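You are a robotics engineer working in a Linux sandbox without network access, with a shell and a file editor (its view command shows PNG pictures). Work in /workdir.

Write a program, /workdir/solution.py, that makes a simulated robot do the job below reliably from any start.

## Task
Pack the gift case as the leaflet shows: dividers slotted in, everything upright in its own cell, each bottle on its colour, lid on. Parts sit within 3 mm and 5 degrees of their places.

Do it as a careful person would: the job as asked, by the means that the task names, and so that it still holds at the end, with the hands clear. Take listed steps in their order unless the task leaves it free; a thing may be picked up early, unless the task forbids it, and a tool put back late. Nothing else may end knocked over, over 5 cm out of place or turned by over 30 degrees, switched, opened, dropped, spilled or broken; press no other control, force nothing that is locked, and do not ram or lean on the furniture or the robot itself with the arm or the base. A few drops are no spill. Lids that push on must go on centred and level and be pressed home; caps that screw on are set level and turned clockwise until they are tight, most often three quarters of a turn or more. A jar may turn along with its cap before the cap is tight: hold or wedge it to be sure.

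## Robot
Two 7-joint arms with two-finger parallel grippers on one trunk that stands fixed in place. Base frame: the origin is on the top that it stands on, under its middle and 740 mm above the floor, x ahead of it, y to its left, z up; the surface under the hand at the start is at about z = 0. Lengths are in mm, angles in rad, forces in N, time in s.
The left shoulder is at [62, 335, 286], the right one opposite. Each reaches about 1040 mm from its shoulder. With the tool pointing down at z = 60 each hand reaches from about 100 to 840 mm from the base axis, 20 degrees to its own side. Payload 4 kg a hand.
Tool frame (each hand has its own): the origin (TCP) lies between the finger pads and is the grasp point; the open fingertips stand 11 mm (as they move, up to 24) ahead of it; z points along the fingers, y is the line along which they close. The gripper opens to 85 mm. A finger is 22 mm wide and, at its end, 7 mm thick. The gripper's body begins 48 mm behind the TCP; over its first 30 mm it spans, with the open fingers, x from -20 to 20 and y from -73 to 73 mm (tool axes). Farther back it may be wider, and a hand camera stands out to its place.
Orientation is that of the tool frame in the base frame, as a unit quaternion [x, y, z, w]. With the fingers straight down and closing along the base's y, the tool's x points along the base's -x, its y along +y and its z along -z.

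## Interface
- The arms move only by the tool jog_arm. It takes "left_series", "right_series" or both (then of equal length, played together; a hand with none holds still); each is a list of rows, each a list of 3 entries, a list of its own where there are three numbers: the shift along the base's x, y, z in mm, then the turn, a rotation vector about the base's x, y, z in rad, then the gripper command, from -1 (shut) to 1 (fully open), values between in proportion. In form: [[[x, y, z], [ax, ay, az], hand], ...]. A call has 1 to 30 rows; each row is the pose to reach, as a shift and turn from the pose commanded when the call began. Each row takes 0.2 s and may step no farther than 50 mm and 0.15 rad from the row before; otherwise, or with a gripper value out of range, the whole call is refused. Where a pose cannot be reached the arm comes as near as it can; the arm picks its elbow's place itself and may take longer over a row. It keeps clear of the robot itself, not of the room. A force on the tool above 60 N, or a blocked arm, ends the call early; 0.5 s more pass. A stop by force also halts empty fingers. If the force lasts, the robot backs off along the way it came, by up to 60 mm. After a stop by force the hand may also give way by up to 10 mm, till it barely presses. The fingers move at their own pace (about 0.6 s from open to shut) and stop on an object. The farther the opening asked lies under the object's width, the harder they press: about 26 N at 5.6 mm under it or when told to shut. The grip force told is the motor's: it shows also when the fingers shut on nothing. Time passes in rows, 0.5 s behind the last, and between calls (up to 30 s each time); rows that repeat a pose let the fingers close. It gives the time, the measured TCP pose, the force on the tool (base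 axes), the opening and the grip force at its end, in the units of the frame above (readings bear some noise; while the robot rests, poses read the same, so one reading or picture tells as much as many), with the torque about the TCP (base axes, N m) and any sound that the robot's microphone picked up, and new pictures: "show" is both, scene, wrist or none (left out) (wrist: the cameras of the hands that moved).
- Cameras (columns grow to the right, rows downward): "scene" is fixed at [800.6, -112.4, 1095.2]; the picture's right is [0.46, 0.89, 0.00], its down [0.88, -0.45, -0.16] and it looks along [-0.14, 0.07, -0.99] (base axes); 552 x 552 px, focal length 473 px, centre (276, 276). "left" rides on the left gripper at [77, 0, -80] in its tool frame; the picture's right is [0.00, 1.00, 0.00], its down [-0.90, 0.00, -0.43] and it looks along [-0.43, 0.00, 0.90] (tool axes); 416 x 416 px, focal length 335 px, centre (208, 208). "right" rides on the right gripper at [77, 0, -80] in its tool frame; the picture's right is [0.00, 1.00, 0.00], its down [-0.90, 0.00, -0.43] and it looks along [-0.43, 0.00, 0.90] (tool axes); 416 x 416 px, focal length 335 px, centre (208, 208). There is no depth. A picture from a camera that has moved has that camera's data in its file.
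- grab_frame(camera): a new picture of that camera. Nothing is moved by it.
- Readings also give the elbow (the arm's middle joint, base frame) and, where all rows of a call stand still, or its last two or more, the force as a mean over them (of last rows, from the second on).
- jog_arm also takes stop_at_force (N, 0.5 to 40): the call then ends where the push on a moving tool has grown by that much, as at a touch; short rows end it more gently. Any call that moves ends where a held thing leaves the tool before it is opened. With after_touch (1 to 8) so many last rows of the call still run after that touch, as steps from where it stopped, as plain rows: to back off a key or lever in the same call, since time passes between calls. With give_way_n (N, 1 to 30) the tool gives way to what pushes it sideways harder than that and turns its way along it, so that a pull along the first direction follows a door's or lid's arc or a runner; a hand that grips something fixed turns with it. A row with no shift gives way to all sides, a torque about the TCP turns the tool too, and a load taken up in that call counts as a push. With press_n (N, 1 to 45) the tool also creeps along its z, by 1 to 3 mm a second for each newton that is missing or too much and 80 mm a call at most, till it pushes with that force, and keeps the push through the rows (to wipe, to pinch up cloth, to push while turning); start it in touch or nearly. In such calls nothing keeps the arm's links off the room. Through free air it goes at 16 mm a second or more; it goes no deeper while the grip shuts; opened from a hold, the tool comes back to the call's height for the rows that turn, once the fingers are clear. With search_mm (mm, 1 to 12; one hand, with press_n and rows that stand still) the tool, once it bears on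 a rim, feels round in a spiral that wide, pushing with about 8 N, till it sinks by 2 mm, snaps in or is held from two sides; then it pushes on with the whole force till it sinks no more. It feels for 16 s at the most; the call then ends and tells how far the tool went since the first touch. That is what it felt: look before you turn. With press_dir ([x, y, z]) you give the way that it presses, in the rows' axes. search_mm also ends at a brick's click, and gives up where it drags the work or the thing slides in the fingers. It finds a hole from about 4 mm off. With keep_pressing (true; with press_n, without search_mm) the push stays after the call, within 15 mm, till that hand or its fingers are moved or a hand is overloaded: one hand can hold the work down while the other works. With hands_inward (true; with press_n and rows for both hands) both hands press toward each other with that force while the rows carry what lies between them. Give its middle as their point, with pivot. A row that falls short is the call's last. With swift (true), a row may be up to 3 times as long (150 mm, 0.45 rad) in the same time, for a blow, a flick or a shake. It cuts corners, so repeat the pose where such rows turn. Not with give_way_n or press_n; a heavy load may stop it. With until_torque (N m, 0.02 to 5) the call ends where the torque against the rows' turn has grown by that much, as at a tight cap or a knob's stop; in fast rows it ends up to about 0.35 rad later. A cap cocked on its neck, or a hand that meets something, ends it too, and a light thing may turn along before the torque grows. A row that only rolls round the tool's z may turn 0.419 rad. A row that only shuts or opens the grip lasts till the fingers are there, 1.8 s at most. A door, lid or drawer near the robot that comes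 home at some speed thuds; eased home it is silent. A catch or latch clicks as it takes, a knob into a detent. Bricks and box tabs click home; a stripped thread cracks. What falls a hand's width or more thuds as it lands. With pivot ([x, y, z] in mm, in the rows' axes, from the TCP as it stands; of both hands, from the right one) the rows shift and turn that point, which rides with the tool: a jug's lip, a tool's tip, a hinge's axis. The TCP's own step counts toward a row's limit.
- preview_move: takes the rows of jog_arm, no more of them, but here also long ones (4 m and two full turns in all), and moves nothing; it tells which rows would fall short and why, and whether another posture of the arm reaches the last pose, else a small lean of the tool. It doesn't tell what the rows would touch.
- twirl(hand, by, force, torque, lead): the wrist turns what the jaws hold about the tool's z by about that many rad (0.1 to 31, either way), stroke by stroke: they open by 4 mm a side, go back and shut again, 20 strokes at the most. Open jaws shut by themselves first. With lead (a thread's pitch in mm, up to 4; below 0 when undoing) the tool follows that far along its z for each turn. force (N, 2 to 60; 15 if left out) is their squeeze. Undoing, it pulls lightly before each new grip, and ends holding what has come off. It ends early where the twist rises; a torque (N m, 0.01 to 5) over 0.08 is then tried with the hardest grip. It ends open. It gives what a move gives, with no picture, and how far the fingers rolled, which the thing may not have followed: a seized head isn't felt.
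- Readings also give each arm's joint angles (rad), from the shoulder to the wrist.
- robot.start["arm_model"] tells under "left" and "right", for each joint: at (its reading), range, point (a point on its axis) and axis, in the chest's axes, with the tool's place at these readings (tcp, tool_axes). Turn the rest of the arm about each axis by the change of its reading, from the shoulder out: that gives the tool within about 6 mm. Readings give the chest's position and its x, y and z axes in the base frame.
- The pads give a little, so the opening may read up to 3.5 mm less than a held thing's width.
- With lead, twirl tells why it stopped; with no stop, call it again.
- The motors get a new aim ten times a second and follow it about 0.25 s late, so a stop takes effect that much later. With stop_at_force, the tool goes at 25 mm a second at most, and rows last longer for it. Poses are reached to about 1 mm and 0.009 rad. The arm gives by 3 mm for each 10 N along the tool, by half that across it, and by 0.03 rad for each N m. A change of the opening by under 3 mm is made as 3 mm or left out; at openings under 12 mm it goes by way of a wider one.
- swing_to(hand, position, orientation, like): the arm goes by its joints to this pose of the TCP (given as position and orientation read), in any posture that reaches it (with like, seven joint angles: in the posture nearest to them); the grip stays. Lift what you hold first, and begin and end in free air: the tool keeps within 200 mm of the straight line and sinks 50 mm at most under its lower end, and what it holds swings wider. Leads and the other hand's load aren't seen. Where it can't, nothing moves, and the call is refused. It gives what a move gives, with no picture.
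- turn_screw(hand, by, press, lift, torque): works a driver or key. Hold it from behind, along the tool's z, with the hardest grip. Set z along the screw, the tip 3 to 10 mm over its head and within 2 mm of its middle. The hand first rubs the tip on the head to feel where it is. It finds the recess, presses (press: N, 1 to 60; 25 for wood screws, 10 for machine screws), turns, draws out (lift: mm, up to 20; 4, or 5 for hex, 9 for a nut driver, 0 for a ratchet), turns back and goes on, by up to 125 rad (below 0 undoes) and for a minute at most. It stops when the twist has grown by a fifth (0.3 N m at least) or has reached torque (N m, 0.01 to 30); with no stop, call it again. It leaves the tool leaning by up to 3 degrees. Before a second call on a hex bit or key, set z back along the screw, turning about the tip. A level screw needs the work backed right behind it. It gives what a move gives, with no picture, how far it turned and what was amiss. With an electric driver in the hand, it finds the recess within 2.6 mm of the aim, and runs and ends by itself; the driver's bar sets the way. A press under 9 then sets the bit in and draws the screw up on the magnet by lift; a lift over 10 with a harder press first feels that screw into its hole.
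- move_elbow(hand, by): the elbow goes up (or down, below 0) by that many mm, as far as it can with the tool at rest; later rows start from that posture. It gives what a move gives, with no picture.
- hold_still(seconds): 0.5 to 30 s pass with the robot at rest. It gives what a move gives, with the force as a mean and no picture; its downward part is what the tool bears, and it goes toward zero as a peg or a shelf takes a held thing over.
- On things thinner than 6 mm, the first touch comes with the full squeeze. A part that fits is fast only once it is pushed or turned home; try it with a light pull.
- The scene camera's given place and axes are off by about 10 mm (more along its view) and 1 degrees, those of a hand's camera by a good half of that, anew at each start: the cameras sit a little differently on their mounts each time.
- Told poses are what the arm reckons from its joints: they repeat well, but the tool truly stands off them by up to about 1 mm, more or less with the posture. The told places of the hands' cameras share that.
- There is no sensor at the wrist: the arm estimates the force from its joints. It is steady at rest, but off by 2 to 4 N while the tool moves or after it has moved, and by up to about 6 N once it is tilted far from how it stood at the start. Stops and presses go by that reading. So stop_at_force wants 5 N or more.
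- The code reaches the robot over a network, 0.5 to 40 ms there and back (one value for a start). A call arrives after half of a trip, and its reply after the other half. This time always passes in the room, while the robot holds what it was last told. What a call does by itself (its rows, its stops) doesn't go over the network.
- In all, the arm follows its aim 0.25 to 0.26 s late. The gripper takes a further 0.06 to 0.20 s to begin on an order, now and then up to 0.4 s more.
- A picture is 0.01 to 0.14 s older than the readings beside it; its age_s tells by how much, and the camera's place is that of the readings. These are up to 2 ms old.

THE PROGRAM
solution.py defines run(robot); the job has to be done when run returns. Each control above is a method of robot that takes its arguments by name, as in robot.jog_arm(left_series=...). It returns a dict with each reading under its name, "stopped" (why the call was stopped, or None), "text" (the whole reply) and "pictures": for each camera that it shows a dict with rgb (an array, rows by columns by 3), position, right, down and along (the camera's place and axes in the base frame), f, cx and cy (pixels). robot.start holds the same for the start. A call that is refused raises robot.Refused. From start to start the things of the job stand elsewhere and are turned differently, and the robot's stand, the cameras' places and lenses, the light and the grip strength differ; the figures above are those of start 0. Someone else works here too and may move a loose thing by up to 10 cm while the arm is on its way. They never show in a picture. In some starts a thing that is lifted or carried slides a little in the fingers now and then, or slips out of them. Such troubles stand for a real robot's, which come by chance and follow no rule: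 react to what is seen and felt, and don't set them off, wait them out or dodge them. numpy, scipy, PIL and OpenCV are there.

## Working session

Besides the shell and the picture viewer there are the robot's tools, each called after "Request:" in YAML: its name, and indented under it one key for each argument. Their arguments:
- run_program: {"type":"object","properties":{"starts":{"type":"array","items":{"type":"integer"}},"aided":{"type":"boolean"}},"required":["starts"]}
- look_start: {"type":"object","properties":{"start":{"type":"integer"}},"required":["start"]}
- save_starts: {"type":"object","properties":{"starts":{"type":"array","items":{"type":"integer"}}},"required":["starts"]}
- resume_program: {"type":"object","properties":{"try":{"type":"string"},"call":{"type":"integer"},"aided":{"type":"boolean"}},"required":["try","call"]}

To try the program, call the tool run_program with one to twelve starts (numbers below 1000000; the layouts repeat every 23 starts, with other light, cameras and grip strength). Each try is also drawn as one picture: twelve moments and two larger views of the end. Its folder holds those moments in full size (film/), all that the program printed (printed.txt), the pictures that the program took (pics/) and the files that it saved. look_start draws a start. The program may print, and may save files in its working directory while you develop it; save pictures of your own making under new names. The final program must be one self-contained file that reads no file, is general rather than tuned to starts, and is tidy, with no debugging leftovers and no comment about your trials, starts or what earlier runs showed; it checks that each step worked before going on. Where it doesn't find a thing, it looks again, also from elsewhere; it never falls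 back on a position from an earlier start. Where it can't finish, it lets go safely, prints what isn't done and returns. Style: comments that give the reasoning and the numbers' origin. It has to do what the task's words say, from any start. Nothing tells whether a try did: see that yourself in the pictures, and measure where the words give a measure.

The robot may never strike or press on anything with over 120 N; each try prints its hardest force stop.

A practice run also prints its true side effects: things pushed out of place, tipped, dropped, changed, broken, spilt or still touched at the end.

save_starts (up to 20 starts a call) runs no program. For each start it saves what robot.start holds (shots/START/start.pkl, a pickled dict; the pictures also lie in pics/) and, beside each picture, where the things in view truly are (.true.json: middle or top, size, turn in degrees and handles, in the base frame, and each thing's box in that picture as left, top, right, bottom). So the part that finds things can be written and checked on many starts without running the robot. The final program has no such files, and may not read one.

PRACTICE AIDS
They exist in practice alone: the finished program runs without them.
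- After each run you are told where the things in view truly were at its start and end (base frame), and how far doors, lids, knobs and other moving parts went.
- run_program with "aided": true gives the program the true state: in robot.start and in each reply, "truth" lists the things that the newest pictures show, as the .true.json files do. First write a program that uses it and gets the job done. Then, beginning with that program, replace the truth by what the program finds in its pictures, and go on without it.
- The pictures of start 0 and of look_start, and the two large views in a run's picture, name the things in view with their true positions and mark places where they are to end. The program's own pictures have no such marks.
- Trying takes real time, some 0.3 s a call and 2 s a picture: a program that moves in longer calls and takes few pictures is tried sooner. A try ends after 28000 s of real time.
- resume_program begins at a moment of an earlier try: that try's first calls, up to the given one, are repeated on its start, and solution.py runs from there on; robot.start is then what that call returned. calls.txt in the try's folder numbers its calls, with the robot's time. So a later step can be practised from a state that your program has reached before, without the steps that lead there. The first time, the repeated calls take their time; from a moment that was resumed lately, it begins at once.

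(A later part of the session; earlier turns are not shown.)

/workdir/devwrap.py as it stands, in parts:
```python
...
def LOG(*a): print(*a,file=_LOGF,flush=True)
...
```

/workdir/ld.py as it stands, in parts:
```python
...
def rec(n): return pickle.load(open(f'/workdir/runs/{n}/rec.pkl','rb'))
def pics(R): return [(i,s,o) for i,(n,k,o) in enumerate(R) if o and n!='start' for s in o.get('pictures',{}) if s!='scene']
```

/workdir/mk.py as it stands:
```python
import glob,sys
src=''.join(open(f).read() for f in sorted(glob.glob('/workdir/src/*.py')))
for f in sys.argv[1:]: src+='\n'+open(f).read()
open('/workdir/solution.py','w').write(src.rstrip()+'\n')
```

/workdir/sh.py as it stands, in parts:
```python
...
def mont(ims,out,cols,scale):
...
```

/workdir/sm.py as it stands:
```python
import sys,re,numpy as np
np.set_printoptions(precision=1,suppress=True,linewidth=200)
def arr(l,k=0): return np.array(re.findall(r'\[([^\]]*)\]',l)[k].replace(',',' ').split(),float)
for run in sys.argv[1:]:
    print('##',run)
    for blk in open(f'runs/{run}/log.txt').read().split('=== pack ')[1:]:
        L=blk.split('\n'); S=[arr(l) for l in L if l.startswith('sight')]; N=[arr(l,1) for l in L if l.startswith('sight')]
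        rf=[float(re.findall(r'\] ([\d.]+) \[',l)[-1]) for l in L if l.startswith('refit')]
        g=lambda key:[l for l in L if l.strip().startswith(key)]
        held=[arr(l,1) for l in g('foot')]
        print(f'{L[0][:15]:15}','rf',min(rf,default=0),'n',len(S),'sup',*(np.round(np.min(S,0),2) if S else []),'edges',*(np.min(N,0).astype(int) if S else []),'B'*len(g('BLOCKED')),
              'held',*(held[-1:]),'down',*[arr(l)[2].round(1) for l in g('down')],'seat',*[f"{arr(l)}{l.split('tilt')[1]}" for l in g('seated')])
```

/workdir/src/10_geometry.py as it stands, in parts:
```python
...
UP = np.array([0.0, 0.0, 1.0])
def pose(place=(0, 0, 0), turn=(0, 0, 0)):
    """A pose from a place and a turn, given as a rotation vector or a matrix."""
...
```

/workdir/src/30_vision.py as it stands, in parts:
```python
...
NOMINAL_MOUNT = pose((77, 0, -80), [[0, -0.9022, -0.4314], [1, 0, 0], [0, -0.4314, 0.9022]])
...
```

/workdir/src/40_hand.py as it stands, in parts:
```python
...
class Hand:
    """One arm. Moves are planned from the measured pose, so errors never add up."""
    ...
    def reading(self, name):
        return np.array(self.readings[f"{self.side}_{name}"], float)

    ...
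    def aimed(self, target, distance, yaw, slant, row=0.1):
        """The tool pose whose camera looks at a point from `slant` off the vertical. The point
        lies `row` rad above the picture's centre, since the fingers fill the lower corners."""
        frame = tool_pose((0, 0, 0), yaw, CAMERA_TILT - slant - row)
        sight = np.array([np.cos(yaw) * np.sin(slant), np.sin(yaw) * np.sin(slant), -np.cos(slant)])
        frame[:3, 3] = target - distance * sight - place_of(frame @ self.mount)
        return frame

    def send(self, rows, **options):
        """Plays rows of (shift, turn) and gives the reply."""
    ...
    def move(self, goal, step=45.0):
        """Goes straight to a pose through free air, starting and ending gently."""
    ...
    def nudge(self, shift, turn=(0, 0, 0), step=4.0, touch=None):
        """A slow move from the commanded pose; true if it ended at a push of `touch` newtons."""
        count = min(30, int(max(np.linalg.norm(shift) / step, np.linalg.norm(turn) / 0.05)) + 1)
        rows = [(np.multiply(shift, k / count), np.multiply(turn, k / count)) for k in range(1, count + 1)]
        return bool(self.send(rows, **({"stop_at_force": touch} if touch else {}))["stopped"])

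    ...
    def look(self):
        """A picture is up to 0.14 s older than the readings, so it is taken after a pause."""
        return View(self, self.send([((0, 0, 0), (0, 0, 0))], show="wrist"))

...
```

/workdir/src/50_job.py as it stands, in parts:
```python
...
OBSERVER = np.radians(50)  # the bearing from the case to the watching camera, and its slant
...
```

```bash
cd /workdir && ls runs | tail -12; ls runs/014_start29; python sm.py 014_start29 014_start41 014_start26 014_start31; awk '/=== pack short divider 1/,0' runs/014_start29/log.txt | head -150 | cut -c1-230
```

```text
010_start9
011_start2
012_start23
012_start24
013_start25
013_start26
013_start31
013_start41
014_start26
014_start29
014_start31
014_start41
calls.txt
film
film.png
log.txt
pics
printed.txt
rec.pkl
solution.py
## 014_start29
long divider    rf 0.78 n 4 sup 0.9 0.75 0.95 0.91 edges 417 104 293 225  held [-4.8 -0.4 64.7] down -0.4 seat [ 0.1  0.1 -0.4] 7
short divider 1 rf 0.94 n 14 sup 0.92 0.96 0.93 0.83 edges 312 97 257 124 BBBBBB held [-0.4  0.1 64.3] down seat
## 014_start41
long divider    rf 0.91 n 4 sup 0.85 0.73 0.97 0.9 edges 400 97 296 224  held [ 1.2  0.3 64.8] down -0.6 seat [ 0.3  0.6 -0.8] 8
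short divider 1 rf 0.8 n 5 sup 0.85 0.74 0.96 0.81 edges 224 93 243 100  held [ 0.4  0.3 64. ] down 16.6 seat [ 0.4 -0.3 -0.3] 6
short divider 2 rf 0.92 n 4 sup 0.92 0.73 0.97 0.82 edges 278 95 251 98  held [ 0.6  0.3 68.3] down 16.4 seat [-0.   0.8 -0.3] 13
short divider 3 rf 0.86 n 4 sup 0.92 0.75 0.97 0.78 edges 226 92 219 99  held [ 0.1  0.3 65. ] down 16.9 seat [ 0.7 -0.4 -0.5] 4
short divider 4 rf 0.76 n 5 sup 0.79 0.73 0.94 0.78 edges 173 92 181 97  held [ 0.2  0.3 65. ] down 17.0 seat [ 0.3  0.2 -0.4] 4
measure         rf 0.85 n 5 sup 0.92 0.83 edges 317 105  held [ 1.1  0.8 91.2] down 1.0 seat [-0.1 -0.2  0.6] 10
recipe tube     rf 0.87 n 4 sup 0.89 0.83 edges 218 110  held [-0.1  0.3 98.7] down -0.4 seat [-4.3  3.4 -0.6] 53
recipe tube     rf 0.45 n 0 sup edges  held down seat
recipe tube     rf 0.81 n 0 sup edges  held down seat
recipe tube     rf 0.85 n 0 sup edges  held down seat
recipe tube     rf 0.83 n 0 sup edges  held down seat
recipe tube     rf 0.81 n 0 sup edges  held down seat
## 014_start26
long divider    rf 0.94 n 5 sup 0.88 1.0 0.99 0.78 edges 399 38 296 226  held [-0.3 -0.5 63.9] down 0.1 seat [ 0.8  0.5 -0.8] 11
short divider 1 rf 0.95 n 4 sup 0.92 0.95 0.98 0.79 edges 238 74 246 97  held [ 0.8 -0.1 64.9] down 16.0 seat [-0.1  0.6 -0.6] 5
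short divider 2 rf 0.95 n 4 sup 0.94 0.93 0.96 0.71 edges 272 74 252 97  held [ 1.  -0.1 65.2] down 16.4 seat [ 0.   0.2 -0.7] 10
short divider 3 rf 0.93 n 5 sup 0.93 0.97 0.97 0.7 edges 231 74 220 99  held [ 0.7 -0.2 64.8] down 16.8 seat [ 1.3 -0.1 -0.7] 9
short divider 4 rf 0.94 n 4 sup 0.88 1.0 0.94 0.68 edges 172 74 175 98  held [ 0.3 -0.2 65.3] down 16.8 seat [ 0.5  0.1 -0.5] 4
measure         rf 0.74 n 4 sup 0.86 0.7 edges 302 107  held [-0.9 -0.5 91.9] down 0.7 seat [0.7 0.4 0.7] 14
recipe tube     rf 0.82 n 4 sup 0.89 0.76 edges 216 130  held [ 0.3  1.1 98.6] down -0.7 seat [-3.2  3.8 -0.1] 42
recipe tube     rf 0.72 n 4 sup 0.87 0.77 edges 217 130  held [-1.6  0.4 98.8] down -0.7 seat [-1.2  1.6  2. ] 2
green bottle    rf 0.79 n 4 sup 0.91 0.81 edges 108 93  held [-0.9  1.  99.8] down 0.6 seat [-1.9  1.8  0.7] 27
green bottle    rf 0.72 n 5 sup 0.91 0.84 edges 108 94  held [ 0.4  0.1 99.3] down 1.0 seat [-1.2  1.4  0.4] 26
yellow bottle   rf 0.88 n 6 sup 0.85 0.82 edges 96 88  held [ 0.5  0.8 99.7] down 0.8 seat [-1.3  1.7  1.3] 9
orange bottle   rf 0.92 n 10 sup 0.84 0.88 edges 171 82 BB held [  1.4   0.7 100.3] down 0.9 seat [ 0.9 -0.8  0.8] 7
red bottle      rf 0.87 n 4 sup 0.84 0.76 edges 37 98  held [ 0.7  0.1 99.9] down 0.9 seat [-0.8  0.7  1.7] 9
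blue bottle     rf 0.89 n 5 sup 0.83 0.83 edges 43 89  held [ 1.8  0.5 99.6] down 1.0 seat [-1.4 -1.3  1. ] 18
purple bottle   rf 0.79 n 4 sup 0.82 0.8 edges 57 91  held [  2.1   0.1 100.2] down 0.4 seat [-0.1 -0.7  0.4] 12
brown bottle    rf 0.93 n 5 sup 0.77 0.69 edges 82 112  held [  1.4   0.4 100.4] down 1.1 seat [-2.7 -3.4 -0.6] 64
brown bottle    rf 0.87 n 4 sup 0.85 0.83 edges 78 91  held [  0.2  -0.5 100.5] down -0.3 seat [ 0.2 -0.3  0.4] 4
cream bottle    rf 0.85 n 8 sup 0.62 0.51 edges 12 98  held [ 1.8  0.4 99.4] down 1.3 seat [-0.2 -1.7 17.6] 15
cream bottle    rf 0.8 n 4 sup 0.8 0.84 edges 39 87  held [ 1.1  0.1 99.8] down 0.6 seat [1.1 0.3 0.8] 9
lid             rf 1.0 n 4 sup 0.0 1.0 0.96 0.96 edges 0 66 66 337  held [  0.   -0.5 105. ] down -0.2 seat [ 0.3  0.2 -1.3] 3
## 014_start31
long divider    rf 0.9 n 5 sup 0.93 0.76 0.97 0.71 edges 362 93 296 228  held [-0.3 -0.2 64.7] down -0.4 seat [-0.2  2.   4.3] 30 [-0.1  0.9 -0.8] 6
short divider 1 rf 0.94 n 6 sup 0.9 0.8 0.95 0.79 edges 175 94 242 97  held [ 0.5 -0.2 64.8] down 16.4 seat [-0.  -1.8 -0.5] 26
short divider 2 rf 0.92 n 4 sup 0.95 0.83 0.98 0.84 edges 225 94 251 98  held [ 0.6 -0.1 65.2] down 16.8 seat [ 0.4 -1.  -0.6] 23
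short divider 3 rf 0.92 n 4 sup 0.97 0.81 0.97 0.82 edges 176 92 220 97  held [ 0.6 -0.2 64.8] down 17.0 seat [-0.1 -1.5 -0.6] 27
short divider 4 rf 0.92 n 0 sup edges  held down seat
short divider 4 rf 0.72 n 0 sup edges  held down seat
short divider 4 rf 0.96 n 4 sup 0.89 0.89 0.96 0.76 edges 134 92 182 97  held [-0.  -0.3 67.6] down 16.4 seat [ 0.3 -1.1 -0.6] 21
measure         rf 0.83 n 4 sup 0.89 0.76 edges 312 110  held [ 1.5 -0.7 91.5] down 1.2 seat [0.3 0.  0.8] 9
recipe tube     rf 0.83 n 5 sup 0.87 0.82 edges 212 117  held [ 0.3  0.5 96.6] down 0.2 seat [-0.3  0.9  1.3] 21
green bottle    rf 0.92 n 4 sup 0.9 0.82 edges 120 91  held [  0.6  -0.1 100. ] down 0.8 seat [-1.1  0.8  1.3] 8
yellow bottle   rf 0.93 n 5 sup 0.88 0.87 edges 118 91  held [  1.6   0.1 100.2] down 0.5 seat [-0.6  0.2  1. ] 10
orange bottle   rf 0.92 n 4 sup 0.82 0.88 edges 209 102  held [-9.5 -0.2 99.1] down 0.5 seat [ 0.5 -0.2  0.7] 13
red bottle      rf 0.96 n 4 sup 0.89 0.87 edges 43 93  held [-0.8  1.  99.9] down 0.5 seat [-4.9  3.8 -2.9] 78
red bottle      rf 0.81 n 4 sup 0.85 0.91 edges 150 120  held [ 1.9 -0.1 99.3] down 0.9 seat [ 0.4 -0.4  0.5] 10
blue bottle     rf 0.9 n 4 sup 0.86 0.85 edges 126 86  held [  1.1  -0.2 100.5] down 0.2 seat [-2.3  1.4 -1.1] 24
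blue bottle     rf 0.7 n 4 sup 0.82 0.91 edges 130 90  held [  0.1   0.2 100.7] down -0.0 seat [-2.2  0.6 -0.8] 18
purple bottle   rf 0.81 n 4 sup 0.82 0.87 edges 129 87  held [  1.    0.3 100.2] down 0.5 seat [-1.   0.7 -0.7] 21
brown bottle    rf 0.92 n 4 sup 0.8 0.94 edges 76 107  held [ 1.3 -0.4 99.9] down 0.7 seat [ 0.6 -0.   0.3] 5
cream bottle    rf 0.88 n 5 sup 0.77 0.63 edges 14 97  held [ 1.8 -0.4 99.1] down 1.2 seat [ 1.8 -0.1 12.2] 21
cream bottle    rf 0.93 n 4 sup 0.86 0.85 edges 35 114  held [ 1.5  0.1 99.1] down 1.3 seat [0.7 1.1 0.9] 13
lid             rf 0.98 n 5 sup 0.0 1.0 0.97 0.97 edges 0 54 65 338  held [ -0.4  -0.3 104.5] down 0.1 seat [-0.6 -0.2 -0.8] 2
=== pack short divider 1
  #96 jog l 219.8 22 [493.3, 313.5, 312.8] F [0.3, 0.4, 0.0] w 85.1  
  #97 jog l 222.7 12 [450.0, 429.9, 340.3] F [0.6, -0.6, 0.0] w 85.1  
  #98 jog r 227.7 22 [584.8, -321.1, 206.3] F [1.3, -0.2, 0.5] w 14.1  
  #99 jog r 231.0 14 [614.8, -436.5, 220.6] F [0.8, 0.3, -0.6] w 14.1  
  #100 jog r 231.7 1 [614.7, -436.3, 220.9] F [1.0, 0.5, -0.5] w 14.1 {'show': 'wrist'} 
refit short divider 1 1 [ 659.39 -435.93    8.  ] [ 0.05 -0.07  0.02  0.  ] 0.94 [179]
  #101 jog r 233.1 4 [660.1, -435.9, 143.8] F [0.6, 0.8, 0.1] w 14.1  
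  #102 jog r 235.8 11 [658.9, -436.1, 100.3] F [1.1, 0.8, 0.7] w 14.1 {'stop_at_force': 6} 
  #103 jog r 236.5 1 [658.8, -435.8, 100.4] F [1.1, 1.1, 1.1] w 14.1 {'show': 'wrist'} 
refit short divider 1 1 [ 659.01 -435.62    8.  ] [ 0.31  0.38  0.25 -0.  ] 0.94 [178 181]
     settle [0.21 0.18 0.  ] [ 1.41  1.41 -2.48]
  #104 jog r 238.6 8 [658.8, -435.7, 71.6] F [0.2, 0.2, 1.4] w 14.1 {'stop_at_force': 6} 
  #105 jog r 240.1 3 [659.0, -435.9, 72.5] F [0.6, 0.7, 1.2] w 2.9  
  #106 jog r 242.2 8 [659.0, -435.7, 189.4] F [1.0, 0.4, 0.8] w 2.9  
  #107 jog r 246.3 18 [525.1, -147.2, 189.4] F [1.1, 0.1, 0.4] w 2.9  
  #108 jog l 251.2 22 [563.6, 77.7, 269.0] F [0.3, 0.7, 1.0] w 85.1  
  #109 jog l 254.2 12 [607.0, -56.4, 242.4] F [0.7, 1.2, 0.2] w 85.1  
  #110 jog r 254.9 1 [525.3, -147.7, 189.3] F [1.1, 0.2, 0.6] w 2.9 {'show': 'wrist'} 
  #111 jog l 255.7 1 [607.1, -56.1, 241.6] F [0.7, 1.2, -0.3] w 85.1 {'show': 'wrist'} 
sight 1 sup [0.95 0.96 0.96 0.93] [388  97 287 136] dcase [-0.02 -0.5   0.46] -1.0 dpart [ 0.2  -0.23  0.3 ] [ 8. -9. 14.]
   foot [ -0.85  -1.01 110.75] tilt 15 held [-0.26  0.09 64.65]
     settle [-0.86 -1.01  0.25] [-11.1    9.45 -21.75]
  #112 jog r 257.0 3 [525.4, -148.3, 189.0] F [0.6, 1.0, 1.1] w 2.9  
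     settle [-0.05  0.36  0.65] [ 0.91 -4.53  4.26]
  #113 jog r 258.1 3 [525.3, -148.3, 189.0] F [0.3, 1.9, 0.6] w 2.9  
     settle [0.18 0.36 0.65] [ 0.89 -6.54  0.27]
  #114 jog r 261.2 13 [524.7, -147.3, 140.8] F [1.5, 0.3, 0.4] w 2.9 {'stop_at_force': 6} 
     settle [ 0.78 -0.64 -0.15] [ 0.89 -6.54  0.27]
  #115 jog r 262.3 3 [525.6, -148.5, 141.1] F [1.3, 1.1, 0.6] w 2.9  
     settle [-0.12  0.56 -0.45] [ 0.89 -6.54  0.27]
  #116 jog r 263.4 3 [525.8, -147.4, 140.7] F [1.7, 1.0, -0.2] w 2.9  
     settle [-0.45 -0.54 -0.05] [ 0.9  -4.54  0.26]
  #117 jog r 264.5 3 [525.1, -147.8, 140.3] F [0.9, -0.1, -0.6] w 2.9  
     settle [ 0.25 -0.14  0.35] [ 0.9  -4.54  0.26]
  #118 jog r 265.2 1 [525.1, -147.7, 140.4] F [0.6, -0.1, -0.6] w 2.9 {'show': 'wrist'} 
  #119 jog l 265.9 1 [607.1, -56.1, 241.6] F [0.7, 1.3, -0.2] w 85.1 {'show': 'wrist'} 
sight 1 sup [0.96 0.98 0.95 0.86] [314  97 259 124] dcase [-0.08 -0.1   0.5 ] 0.3 dpart [-0.03  0.09  0.96] [ 1. -2.  0.]
   foot [ 0.13 -0.38 62.11] tilt 3 held [-0.44  0.14 64.3 ]
  #120 jog r 271.8 25 [524.8, -147.7, 120.5] F [0.6, 0.3, 0.9] w 2.9 {'stop_at_force': 6} stopped in row 25 (right hand): the force on the tool changed by as much as was asked; the
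   BLOCKED
  #121 jog r 273.5 6 [525.0, -147.9, 144.8] F [0.6, -0.4, -0.3] w 2.9  
  #122 jog r 274.2 1 [525.0, -147.8, 144.4] F [0.8, -0.6, -0.2] w 2.9 {'show': 'wrist'} 
  #123 jog l 274.9 1 [607.1, -56.1, 241.6] F [0.7, 1.3, -0.2] w 85.1 {'show': 'wrist'} 
sight 1 sup [0.92 0.98 0.95 0.87] [337  97 260 126] dcase [-0.14 -0.16  0.7 ] 0.0 dpart [-0.05  0.09  0.15] [ 0.  2. -0.]
   foot [ 0.11 -0.43 65.96] tilt 3 held [-0.29  0.14 64.44]
  #124 jog r 275.8 1 [525.2, -147.5, 140.4] F [1.3, 0.4, 1.0] w 2.9 {'stop_at_force': 6} 
     settle [ 0.04 -0.74  0.04] [-0.31 -4.83  0.69]
  #125 jog r 276.9 3 [525.6, -148.7, 140.3] F [1.1, 0.9, 0.7] w 2.9  
     settle [-0.49  0.47  0.14] [-0.3  -2.83  0.68]
  #126 jog r 278.0 3 [525.5, -148.9, 140.2] F [1.1, -0.1, 0.7] w 2.9  
     settle [-0.39  0.67  0.24] [-0.3  -2.83  0.68]
  #127 jog r 279.1 3 [525.2, -148.0, 140.1] F [1.3, 1.4, 0.3] w 2.9  
     settle [-0.09 -0.11  0.34] [ 1.7  -2.84  0.67]
  #128 jog r 279.8 1 [525.2, -148.2, 140.0] F [1.3, 1.4, 0.1] w 2.9 {'show': 'wrist'} 
  #129 jog l 280.6 1 [607.1, -56.2, 241.6] F [0.7, 1.3, -0.2] w 85.1 {'show': 'wrist'} 
sight 1 sup [0.95 0.98 0.94 0.85] [312  97 258 124] dcase [0.26 0.18 0.35] -0.0 dpart [ 0.02 -0.16  0.56] [2. 0. 0.]
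   foot [ 0.16  0.11 61.88] tilt 3 held [-0.3   0.17 64.12]
  #130 jog r 286.2 24 [524.8, -148.0, 120.6] F [1.7, 1.6, 1.2] w 2.9 {'stop_at_force': 6} stopped in row 24 (right hand): the force on the tool changed by as much as was asked; the
   BLOCKED
  #131 jog r 287.9 6 [524.8, -148.3, 144.3] F [0.9, 0.4, 0.6] w 2.9  
  #132 jog r 288.6 1 [524.6, -148.0, 144.1] F [0.7, 0.5, 0.7] w 2.9 {'show': 'wrist'} 
  #133 jog l 289.3 1 [607.1, -56.1, 241.6] F [0.6, 1.2, -0.2] w 85.1 {'show': 'wrist'} 
sight 1 sup [0.95 0.96 0.93 0.86] [351  97 261 126] dcase [-0.14 -0.04  0.67] 0.5 dpart [-0.21  0.23  0.17] [-1. -0. -1.]
   foot [ 0.66 -0.01 65.68] tilt 3 held [-0.3   0.05 64.42]
  #134 jog r 290.2 1 [524.8, -147.8, 139.7] F [0.5, 0.5, 1.0] w 2.9 {'stop_at_force': 6} 
     settle [ 0.58 -0.21  0.72] [ 0.34 -4.83  2.01]
  #135 jog r 291.4 3 [525.4, -148.3, 140.9] F [1.9, 0.5, -0.1] w 2.9  
     settle [-0.02  0.29 -0.48] [ 0.34 -4.83  2.01]
  #136 jog r 292.1 1 [525.3, -148.2, 140.9] F [1.6, 0.7, 0.0] w 2.9 {'show': 'wrist'} 
  #137 jog l 292.8 1 [607.1, -56.1, 241.6] F [0.7, 1.2, -0.2] w 85.1 {'show': 'wrist'} 
sight 1 sup [0.94 0.98 0.95 0.83] [313  97 258 125] dcase [ 0.03 -0.03  0.61] -0.3 dpart [-0.02  0.15  0.6 ] [ 0. -3.  1.]
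   foot [-0.12  0.09 62.47] tilt 2 held [-0.29  0.03 64.53]
  #138 jog r 298.3 25 [524.6, -148.0, 120.3] F [0.6, 2.2, 1.6] w 2.9 {'stop_at_force': 6} stopped in row 24 (right hand): the force on the tool changed by as much as was asked; the
   BLOCKED
  #139 jog r 300.2 7 [525.0, -148.2, 145.4] F [1.0, 1.3, 1.2] w 2.9  
  #140 jog r 300.9 1 [524.9, -148.1, 144.9] F [0.9, 1.3, 1.1] w 2.9 {'show': 'wrist'} 
  #141 jog l 301.6 1 [607.1, -56.1, 241.6] F [0.6, 1.3, -0.2] w 85.1 {'show': 'wrist'} 
sight 1 sup [0.94 0.98 0.95 0.87] [364  97 262 126] dcase [-0.15 -0.02  0.67] -0.1 dpart [-0.12  0.18  0.4 ] [ 0.  1. -1.]
   foot [ 0.28 -0.03 66.6 ] tilt 3 held [-0.24  0.12 64.3 ]
  #142 jog r 302.8 2 [525.6, -147.8, 139.6] F [1.0, 0.8, 1.1] w 2.9 {'stop_at_force': 6} 
     settle [-0.29 -0.33  0.69] [-0.49 -4.72  1.08]
  #143 jog r 303.9 3 [526.0, -148.6, 140.1] F [-0.1, 0.9, -0.4] w 2.9  
     settle [-0.82  0.47  0.2 ] [-0.48 -2.72  1.07]
  #144 jog r 305.0 3 [525.1, -147.2, 140.0] F [0.2, 1.0, -0.3] w 2.9  
     settle [ 0.08 -0.8   0.29] [ 1.51 -2.74 -0.94]
  #145 jog r 306.1 3 [525.7, -148.4, 140.6] F [0.8, 1.7, 0.9] w 2.9  
     settle [-0.39  0.27 -0.31] [-0.49 -4.72  1.08]
  #146 jog r 307.2 3 [525.2, -148.6, 140.1] F [0.5, -0.1, 0.0] w 2.9  
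     settle [-0.02  0.47  0.2 ] [-0.48 -2.72  1.07]
  #147 jog r 308.3 3 [525.1, -148.6, 139.9] F [0.0, 0.5, 0.0] w 2.9  
     settle [0.21 0.47 0.39] [-0.49 -4.72  1.08]
  #148 jog r 309.4 3 [525.0, -148.6, 140.0] F [2.2, 0.4, 1.2] w 2.9  
  #149 jog r 310.1 1 [525.0, -148.7, 140.3] F [2.1, 0.5, 1.0] w 2.9 {'show': 'wrist'} 
  #150 jog l 310.8 1 [607.1, -56.1, 241.6] F [0.7, 1.2, -0.3] w 85.1 {'show': 'wrist'} 
sight 1 sup [0.95 0.98 0.94 0.86] [320  97 259 125] dcase [0.29 0.09 0.63] 0.7 dpart [ 0.13 -0.05  0.81] [ 0. -2.  1.]
   foot [ 0.4   0.6  61.89] tilt 2 held [-0.35  0.19 64.31]
     settle [0.4  0.6  0.11] [-0.83 -2.28  0.82]
  #151 jog r 312.2 3 [525.2, -147.4, 139.7] F [2.1, 1.0, 0.8] w 2.9  
     settle [ 0.33 -0.7   0.61] [-0.84 -4.28  0.83]
  #152 jog r 313.3 3 [525.6, -148.3, 140.5] F [0.8, 1.0, -0.1] w 2.9  
     settle [-0.07  0.2  -0.19] [-0.84 -4.28  0.83]
  #153 jog r 314.0 1 [525.5, -148.2, 140.5] F [0.8, 0.9, -0.2] w 2.9 {'show': 'wrist'} 
  #154 jog l 314.7 1 [607.1, -56.1, 241.6] F [0.6, 1.2, -0.3] w 85.1 {'show': 'wrist'} 
sight 1 sup [0.94 0.98 0.95 0.86] [313  97 258 125] dcase [-0.02 -0.12  0.46] -0.6 dpart [-0.07  0.11  0.49] [-1. -2. -0.]
   foot [-0.18 -0.   62.22] tilt 2 held [-0.38  0.07 64.38]
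  #155 jog r 320.3 25 [524.8, -148.0, 120.7] F [1.0, 1.5, 1.2] w 2.9 {'stop_at_force': 6} stopped in row 25 (right hand): the force on the tool changed by as much as was asked; the
   BLOCKED
  #156 jog r 322.1 6 [525.6, -148.2, 144.4] F [0.3, 1.8, 0.5] w 2.9  
  #157 jog r 322.8 1 [525.6, -148.1, 143.9] F [0.2, 1.7, 0.5] w 2.9 {'show': 'wrist'} 
  #158 jog l 323.5 1 [607.1, -56.1, 241.6] F [0.7, 1.1, -0.3] w 85.1 {'show': 'wrist'} 
sight 1 sup [0.95 0.98 0.94 0.84] [347  97 261 125] dcase [-0.14 -0.04  0.61] 0.2 dpart [-0.11  0.18  0.37] [-0. -1.  0.]
   foot [-0.33 -0.1  65.79] tilt 1 held [-0.3   0.13 64.21]
  #159 jog r 324.4 1 [525.1, -148.6, 140.7] F [1.0, 0.2, 0.4] w 2.9 {'stop_at_force': 6} 
     settle [ 0.17  0.4  -0.49] [ 0.08 -1.16  0.47]
  #160 jog r 325.5 3 [525.2, -148.5, 140.5] F [0.8, 1.0, -0.3] w 2.9  
     settle [ 0.2   0.3  -0.29] [ 0.07 -3.16  0.48]
  #161 jog r 326.6 3 [525.0, -148.6, 140.6] F [0.2, 1.1, 0.6] w 2.9  
     settle [ 0.4   0.4  -0.39] [ 0.07 -3.16  0.48]
  #162 jog r 327.7 3 [525.1, -147.5, 140.2] F [1.0, 0.7, 0.0] w 2.9  
     settle [ 0.3  -0.7   0.01] [ 0.07 -3.16  0.48]
  #163 jog r 328.8 3 [525.6, -148.3, 140.1] F [1.6, 1.1, -0.6] w 2.9  
     settle [-0.2   0.1   0.11] [ 0.07 -3.16  0.48]
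  #164 jog r 329.5 1 [525.5, -148.1, 140.3] F [1.4, 1.2, -0.7] w 2.9 {'show': 'wrist'} 
  #165 jog l 330.2 1 [607.1, -56.1, 241.6] F [0.6, 1.1, -0.3] w 85.1 {'show': 'wrist'} 
sight 1 sup [0.92 0.98 0.95 0.84] [312  97 258 126] dcase [0.   0.22 0.52] -0.2 dpart [0.09 0.23 0.52] [ 0. -2.  0.]
   foot [-0.39  0.09 61.88] tilt 1 held [-0.45  0.16 64.42]
  #166 jog r 335.9 24 [525.0, -148.2, 120.6] F [1.4, 1.3, -0.1] w 2.9 {'stop_at_force': 6} stopped in row 24 (right hand): the force on the tool changed by as much as was asked; the
   BLOCKED
  #167 jog r 337.6 6 [525.1, -148.3, 144.3] F [0.9, 1.6, -0.2] w 2.9  
  #168 jog r 338.3 1 [525.3, -148.3, 144.4] F [0.9, 1.7, -0.2] w 2.9 {'show': 'wrist'} 
  #169 jog l 339.0 1 [607.1, -56.1, 241.6] F [0.6, 1.1, -0.4] w 85.1 {'show': 'wrist'} 
sight 1 sup [0.97 0.98 0.95 0.87] [365  97 261 126] dcase [-0.01  0.14  0.63] 0.1 dpart [ 0.15 -0.01  0.73] [-0. -2. -0.]
   foot [-0.1   0.44 65.98] tilt 2 held [-0.46  0.14 64.32]
  #170 jog r 340.1 2 [525.4, -148.0, 140.2] F [0.3, 2.0, -0.1] w 2.9 {'stop_at_force': 6} 
     settle [-0.3   0.14  0.12] [ 0.07 -1.6   0.6 ]
  #171 jog r 340.8 1 [525.3, -148.1, 140.2] F [0.2, 1.8, -0.1] w 2.9 {'show': 'wrist'} 
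  #172 jog l 341.5 1 [607.1, -56.2, 241.6] F [0.6, 1.1, -0.4] w 85.1 {'show': 'wrist'} 
sight 1 sup [0.95 0.98 0.93 0.85] [312  97 257 124] dcase [ 0.07 -0.19  0.51] -0.4 dpart [-0.15 -0.1   0.54] [0. 0. 0.]
   foot [-0.1   0.04 61.92] tilt 2 held [-0.3   0.15 64.38]
  #173 jog r 347.1 24 [524.9, -147.6, 120.7] F [0.3, 1.8, 1.1] w 2.9 {'stop_at_force': 6} stopped in row 24 (right hand): the force on the tool changed by as much as was asked; the
   BLOCKED
  #174 jog r 348.9 6 [525.5, -148.3, 144.4] F [0.6, 1.9, 0.4] w 2.9  
  #175 jog r 349.6 1 [525.5, -148.1, 143.9] F [0.7, 2.0, 0.4] w 2.9 {'show': 'wrist'} 
  #176 jog l 350.3 1 [607.1, -56.1, 241.6] F [0.5, 1.2, -0.4] w 85.1 {'show': 'wrist'} 
sight 1 sup [0.95 0.98 0.94 0.87] [346  97 261 126] dcase [ 0.01 -0.16  0.57] 0.7 dpart [0.05 0.18 0.22] [-0. -0. -0.]
   foot [-0.22 -0.08 65.67] tilt 1 held [-0.37  0.12 64.33]
  #177 jog l 355.4 22 [493.5, 295.2, 313.1] F [0.8, -0.8, -0.2] w 85.1  
  #178 jog l 358.3 12 [449.8, 430.3, 340.0] F [1.3, -1.0, -1.8] w 85.1  
  #179 jog r 360.0 6 [525.7, -147.7, 231.0] F [-0.7, 1.8, 0.3] w 2.9  
```

```bash
cd /workdir; cat ld.py sh.py
```

```text
import pickle,numpy as np
def load(n): return pickle.load(open(f'/workdir/runs/{n}/log.pkl','rb'))
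def rec(n): return pickle.load(open(f'/workdir/runs/{n}/rec.pkl','rb'))
def pics(R): return [(i,s,o) for i,(n,k,o) in enumerate(R) if o and n!='start' for s in o.get('pictures',{}) if s!='scene']
import pickle,sys
from PIL import Image
def mont(ims,out,cols,scale):
    ims=[Image.fromarray(i) for i in ims]
    w=int(max(i.width for i in ims)*scale);h=int(max(i.height for i in ims)*scale)
    rows=(len(ims)+cols-1)//cols
    M=Image.new('RGB',(w*cols,h*rows))
    for k,i in enumerate(ims):
        M.paste(i.resize((int(i.width*scale),int(i.height*scale)),Image.BICUBIC),((k%cols)*w,(k//cols)*h))
    M.save(out)
```

```bash
cd /workdir && grep -n "^calibrate" runs/014_start29/log.txt; sed -n 118,123p runs/014_start29/calls.txt | cut -c1-200; awk '/=== pack long divider/,/=== pack short/' runs/014_start29/log.txt | tail -32 | cut -c1-200; cat e2.py | head -30
```

```text
63:calibrate left [524.68 -80.77   8.36   1.57] [ -3.64   2.25 -10.86] [-5.43 -1.48 -0.89] 0.95 0.8595744680851064 [524.52 -81.03  -4.49   4.4  -11.21]
79:calibrate right [524.7  -80.77   8.51   1.57] [-4.26 -3.43 -3.27] [-5.64  4.71  0.62] 0.95 0.8441926345609065 [524.48 -81.    -3.    -2.24  -1.11]
118 265.2 s jog_arm
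119 265.9 s jog_arm
120 271.8 s jog_arm
121 273.5 s jog_arm
122 274.2 s jog_arm
123 274.9 s jog_arm
  #77 jog r 173.1 8 [558.6, -365.8, 189.1] F [0.4, 1.7, -0.7] w 2.9  
  #78 jog r 178.0 22 [535.9, -174.6, 189.0] F [1.2, 3.3, 0.2] w 2.9  
  #79 jog r 181.3 14 [524.8, -81.3, 188.8] F [1.6, 0.8, -0.2] w 2.9  
  #80 jog l 186.2 22 [563.1, 127.0, 269.2] F [1.0, -0.2, 0.9] w 85.1  
  #81 jog l 189.1 12 [606.3, 11.3, 241.2] F [0.5, 1.9, 0.1] w 85.1  
  #82 jog r 189.8 1 [524.9, -81.5, 188.7] F [1.6, 0.7, -0.2] w 2.9 {'show': 'wrist'} 
  #83 jog l 190.5 1 [606.4, 11.4, 241.6] F [0.5, 1.9, 0.1] w 85.1 {'show': 'wrist'} 
sight 11 sup [0.91 0.75 0.99 0.96] [539 104 507 247] dcase [0.37 0.12 0.23] 0.5 dpart [ 4.47 -0.65 -0.2 ] [ 6. -1. -1.]
   foot [  3.77  -0.25 110.35] tilt 6 held [-4.8  -0.42 64.34]
     settle [-0.25 -3.77  0.65] [ 3.5  -4.44 -0.41]
  #84 jog r 195.2 3 [524.6, -84.9, 188.6] F [2.3, 1.0, -0.6] w 2.9  
     settle [ 0.05 -0.37  0.75] [ 3.5  -4.44 -0.41]
  #85 jog r 198.9 16 [524.4, -85.1, 128.2] F [1.6, 1.3, 0.3] w 2.9 {'stop_at_force': 6} 
     settle [ 0.25 -0.17  0.15] [ 3.5  -4.44 -0.41]
  #86 jog r 199.6 1 [524.7, -85.0, 128.7] F [1.6, 1.0, 0.2] w 2.9 {'show': 'wrist'} 
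  #87 jog l 200.3 1 [606.4, 11.4, 241.5] F [0.5, 1.8, 0.0] w 85.1 {'show': 'wrist'} 
sight 1 sup [0.97 0.77 0.99 0.96] [441 104 304 237] dcase [0.19 0.37 0.41] 0.3 dpart [ 0.18 -0.28  0.7 ] [-1.  0.  0.]
   foot [-0.02  0.13 50.14] tilt 5 held [-4.88 -0.42 64.55]
  #88 jog r 203.7 13 [524.5, -85.3, 116.5] F [1.5, 2.1, -0.4] w 2.9 {'stop_at_force': 6} 
  #89 jog r 204.4 1 [524.6, -85.3, 116.6] F [1.4, 1.9, -0.3] w 2.9 {'show': 'wrist'} 
  #90 jog l 205.1 1 [606.4, 11.4, 241.6] F [0.5, 1.8, 0.1] w 85.1 {'show': 'wrist'} 
sight 1 sup [0.96 0.76 0.95 0.91] [417 104 293 225] dcase [-0.12 -0.2   0.4 ] 0.2 dpart [ 0.05 -0.08  0.5 ] [ 1. -1.  1.]
   foot [-0.21  0.16 38.03] tilt 7 held [-4.8  -0.37 64.66]
  #91 jog r 209.9 20 [525.0, -85.3, 78.3] F [1.7, 0.3, 0.8] w 2.9 {'stop_at_force': 10} 
   down [-0.21 -0.24 -0.37]
  #92 jog r 211.2 3 [525.0, -85.3, 78.4] F [1.5, 0.0, 0.4] w 14.1  
  #93 jog r 213.2 7 [524.2, -85.1, 175.5] F [0.7, 1.1, -0.5] w 14.1  
  #94 jog r 213.8 1 [524.1, -85.1, 174.7] F [0.7, 1.1, -0.4] w 14.1 {'show': 'wrist'} 
  #95 jog l 214.6 1 [606.4, 11.4, 241.6] F [0.4, 1.8, 0.0] w 85.1 {'show': 'wrist'} 
sight 1 sup [0.9  1.   0.96 0.93] [572 239 341 259] dcase [-0.27  0.12  0.07] 0.5 dpart [ 0.27  0.07 -0.34] [ 7.  1. -1.]
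   seated [ 0.12  0.14 -0.41] tilt 7
=== pack short divider 1
def run(robot):
    rd=dict(robot.start); L,R=Hand(robot,'left',rd),Hand(robot,'right',rd)
    C=np.array([525,20.])
    for h in (L,R): h.unwind()
    R.move(tool_pose([C[0],C[1],170],-np.pi/2)); R.look(); R.look()
    Z=(0,0,0)
    def st(s,t=Z,**k): R.send([(s,t),(s,t)],show='wrist',**k)
    for k in range(10): st((0,.25,0))
    for k in range(8): st((.25,0,0))
    for k in range(8): st((0,0,-1))
    for k in range(6): st((0,0,-3),touch) if 0 else R.send([((0,0,-1),Z),((0,0,-2),Z),((0,0,-3),Z)],show='wrist',stop_at_force=8)
    for k in range(8): st(Z,(0,0,.003))
    for k in range(6): R.send([((5,5,5),(.03,.03,.03))]*2+[((0,.25,0),(0,0,.002))]*2,show='wrist')
    for k in range(4): R.send([((0,.25,-1),Z)]*2,show='wrist',give_way_n=3)
```

```bash
cd /workdir && cat > e3.py <<'EOF'
def run(robot):
    rd=dict(robot.start); L,R=Hand(robot,'left',rd),Hand(robot,'right',rd)
    L.mount=NOMINAL_MOUNT@pose([-3.64,2.25,-10.86],np.array([-5.43,-1.48,-0.89])/1e3)
    R.opening=0; L.opening=85
    Z=(0,0,0)
    R.nudge(-17*UP,step=1.0,touch=6)
    for k in range(7):
        R.send([((0,0,-1),Z)]*3); R.readings.update(robot.hold_still(seconds=0.5)); LOG('   torque',R.reading('torque'))
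        if R.reading('force')[2]>9: break
    R.look(); L.look()
    for tgt,yaw in (((570,-148,58),np.radians(50)+np.pi),((480,-148,58),np.radians(50)+np.pi)):
        L.move(L.aimed(np.array(tgt,float),235,yaw,OBSERVER)); L.look()
    L.move(L.aimed(np.array((480,-148,58),float),235,np.radians(100)+np.pi,OBSERVER)); L.look()
EOF
python mk.py e3.py devwrap.py
```

```text
(no output)
```

Request:
resume_program:
  try: "014_start29"
  call: 119

```text
start 29: the program ran to its end; ended at 296 s after 23 calls; force stops 0; side effects: gift short is still touched; picture: runs/015_start29/film.png
truly, at the start (base frame, mm): long divider middle [560.0, -370.0, 36.0], turned 90.0 degrees; short divider middle [660.0, -435.0, 36.0], turned 90.0 degrees; short divider middle [660.0, -305.0, 36.0], turned 90.0 degrees; short divider middle [610.0, -435.0, 36.0], turned 90.0 degrees; short divider middle [610.0, -305.0, 36.0], turned 90.0 degrees; cherry gift bottle middle [696.0, 235.0, 55.0], turned -12.0 degrees; ginger gift bottle middle [626.0, -47.0, 55.0], turned 9.0 degrees; lemon gift bottle middle [453.0, 260.0, 55.0], turned 20.0 degrees; mint gift bottle middle [646.0, 333.0, 55.0], turned 6.0 degrees; vanilla gift bottle middle [570.0, 215.0, 55.0], turned 161.0 degrees; cinnamon gift bottle middle [430.0, -30.0, 55.0], turned -101.0 degrees; elderberry gift bottle middle [635.0, 170.0, 55.0], turned 56.0 degrees; lavender gift bottle middle [391.0, 64.0, 55.0], turned -5.0 degrees; recipe tube middle [510.0, 334.0, 53.0], turned -107.0 degrees; bar measure middle [635.0, 240.0, 51.0], turned 90.0 degrees; gift case lid middle [450.0, -370.0, 56.0], turned 90.0 degrees
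truly, at the end (base frame, mm): long divider middle [526.0, -81.0, 42.0], turned -90.0 degrees; short divider middle [525.0, -148.0, 81.0], turned 179.0 degrees; short divider middle [660.0, -305.0, 36.0], turned 90.0 degrees; short divider middle [610.0, -435.0, 36.0], turned 90.0 degrees; short divider middle [610.0, -305.0, 36.0], turned 90.0 degrees; cherry gift bottle middle [696.0, 235.0, 55.0], turned -12.0 degrees; ginger gift bottle middle [626.0, -47.0, 55.0], turned 9.0 degrees; lemon gift bottle middle [453.0, 260.0, 55.0], turned 20.0 degrees; mint gift bottle middle [646.0, 333.0, 55.0], turned 6.0 degrees; vanilla gift bottle middle [570.0, 215.0, 55.0], turned 161.0 degrees; cinnamon gift bottle middle [430.0, -30.0, 55.0], turned -101.0 degrees; elderberry gift bottle middle [635.0, 170.0, 55.0], turned 56.0 degrees; recipe tube middle [510.0, 334.0, 53.0], turned -107.0 degrees; bar measure middle [635.0, 240.0, 51.0], turned 90.0 degrees; gift case lid middle [450.0, -370.0, 56.0], turned 90.0 degrees; gift case middle [526.0, -81.0, 33.0], turned 90.0 degrees
```

```bash
cd /workdir && cut -c1-200 runs/015_start29/log.txt; cat > t18.py <<'EOF'
from dev import *
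R=rec('015_start29')
ims=[o['pictures'][s]['rgb'] for i,s,o in pics(R)]
mont(ims[:1]+ims[2:],'v/a.png',2,2)
EOF
python t18.py
```

```text
  #1 jog r 270.1 18 [525.5, -147.7, 123.3] F [0.8, 0.8, 0.2] w 2.9 {'stop_at_force': 6} 
  #2 jog r 271.2 3 [525.5, -147.7, 123.3] F [0.9, 0.7, 0.1] w 2.9  
  #3 hol r 272.2 0 [525.5, -147.7, 123.3] F [0.9, 0.8, 0.2] w 2.9  
   torque [-0.31  0.05 -0.09]
  #4 jog r 273.3 3 [525.4, -148.1, 122.1] F [1.4, 1.0, 0.6] w 2.9  
  #5 hol r 274.3 0 [525.5, -148.1, 122.2] F [1.5, 1.0, 0.5] w 2.9  
   torque [-0.32  0.14 -0.06]
  #6 jog r 275.4 3 [525.3, -147.8, 121.2] F [0.7, 0.5, 1.1] w 2.9  
  #7 hol r 276.4 0 [525.3, -147.8, 121.2] F [0.5, 0.6, 1.1] w 2.9  
   torque [-0.26  0.1  -0.06]
  #8 jog r 277.5 3 [525.1, -147.8, 121.0] F [0.0, 0.6, 2.7] w 2.9  
  #9 hol r 278.5 0 [525.1, -147.8, 120.9] F [0.0, 0.6, 2.6] w 2.9  
   torque [-0.26  0.09 -0.05]
  #10 jog r 279.6 3 [525.0, -147.7, 120.7] F [-0.2, 0.5, 5.0] w 2.9  
  #11 hol r 280.6 0 [525.0, -147.7, 120.7] F [-0.2, 0.2, 4.8] w 2.9  
   torque [-0.24  0.11 -0.05]
  #12 jog r 281.7 3 [525.1, -147.6, 120.7] F [-0.4, 0.0, 7.0] w 2.9  
  #13 hol r 282.7 0 [525.1, -147.5, 120.7] F [-0.4, 0.0, 6.9] w 2.9  
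   torque [-0.27  0.18 -0.06]
  #14 jog r 283.8 3 [525.2, -147.4, 120.7] F [-1.0, -0.2, 8.8] w 2.9  
  #15 hol r 284.8 0 [525.2, -147.4, 120.7] F [-0.8, -0.1, 8.9] w 2.9  
   torque [-0.31  0.2  -0.06]
  #16 jog r 285.5 1 [525.3, -147.4, 120.7] F [-0.8, -0.1, 8.8] w 2.9 {'show': 'wrist'} 
  #17 jog l 286.2 1 [607.2, -56.0, 241.8] F [0.7, 1.2, -0.3] w 85.1 {'show': 'wrist'} 
  #18 jog l 288.8 3 [611.4, -94.2, 178.8] F [-0.8, 0.9, 0.7] w 85.1   left hand out of reach, approached as far as the arm can:row 3 (row 3: joint 4 at its end (1 is at the shoulder); sho
  #19 jog l 289.5 1 [611.5, -94.2, 178.9] F [-0.9, 1.0, 0.6] w 85.1 {'show': 'wrist'} 
  #20 jog l 291.2 4 [525.3, -99.2, 170.7] F [2.9, 1.9, 1.3] w 85.1  
  #21 jog l 291.9 1 [525.1, -99.3, 170.8] F [2.5, 2.4, 1.3] w 85.1 {'show': 'wrist'} 
  #22 jog l 295.4 15 [476.3, -81.1, 170.3] F [0.9, 2.8, 0.3] w 85.1  
  #23 jog l 296.1 1 [471.7, -83.3, 170.4] F [0.4, 0.4, -1.0] w 85.1 {'show': 'wrist'} 
```

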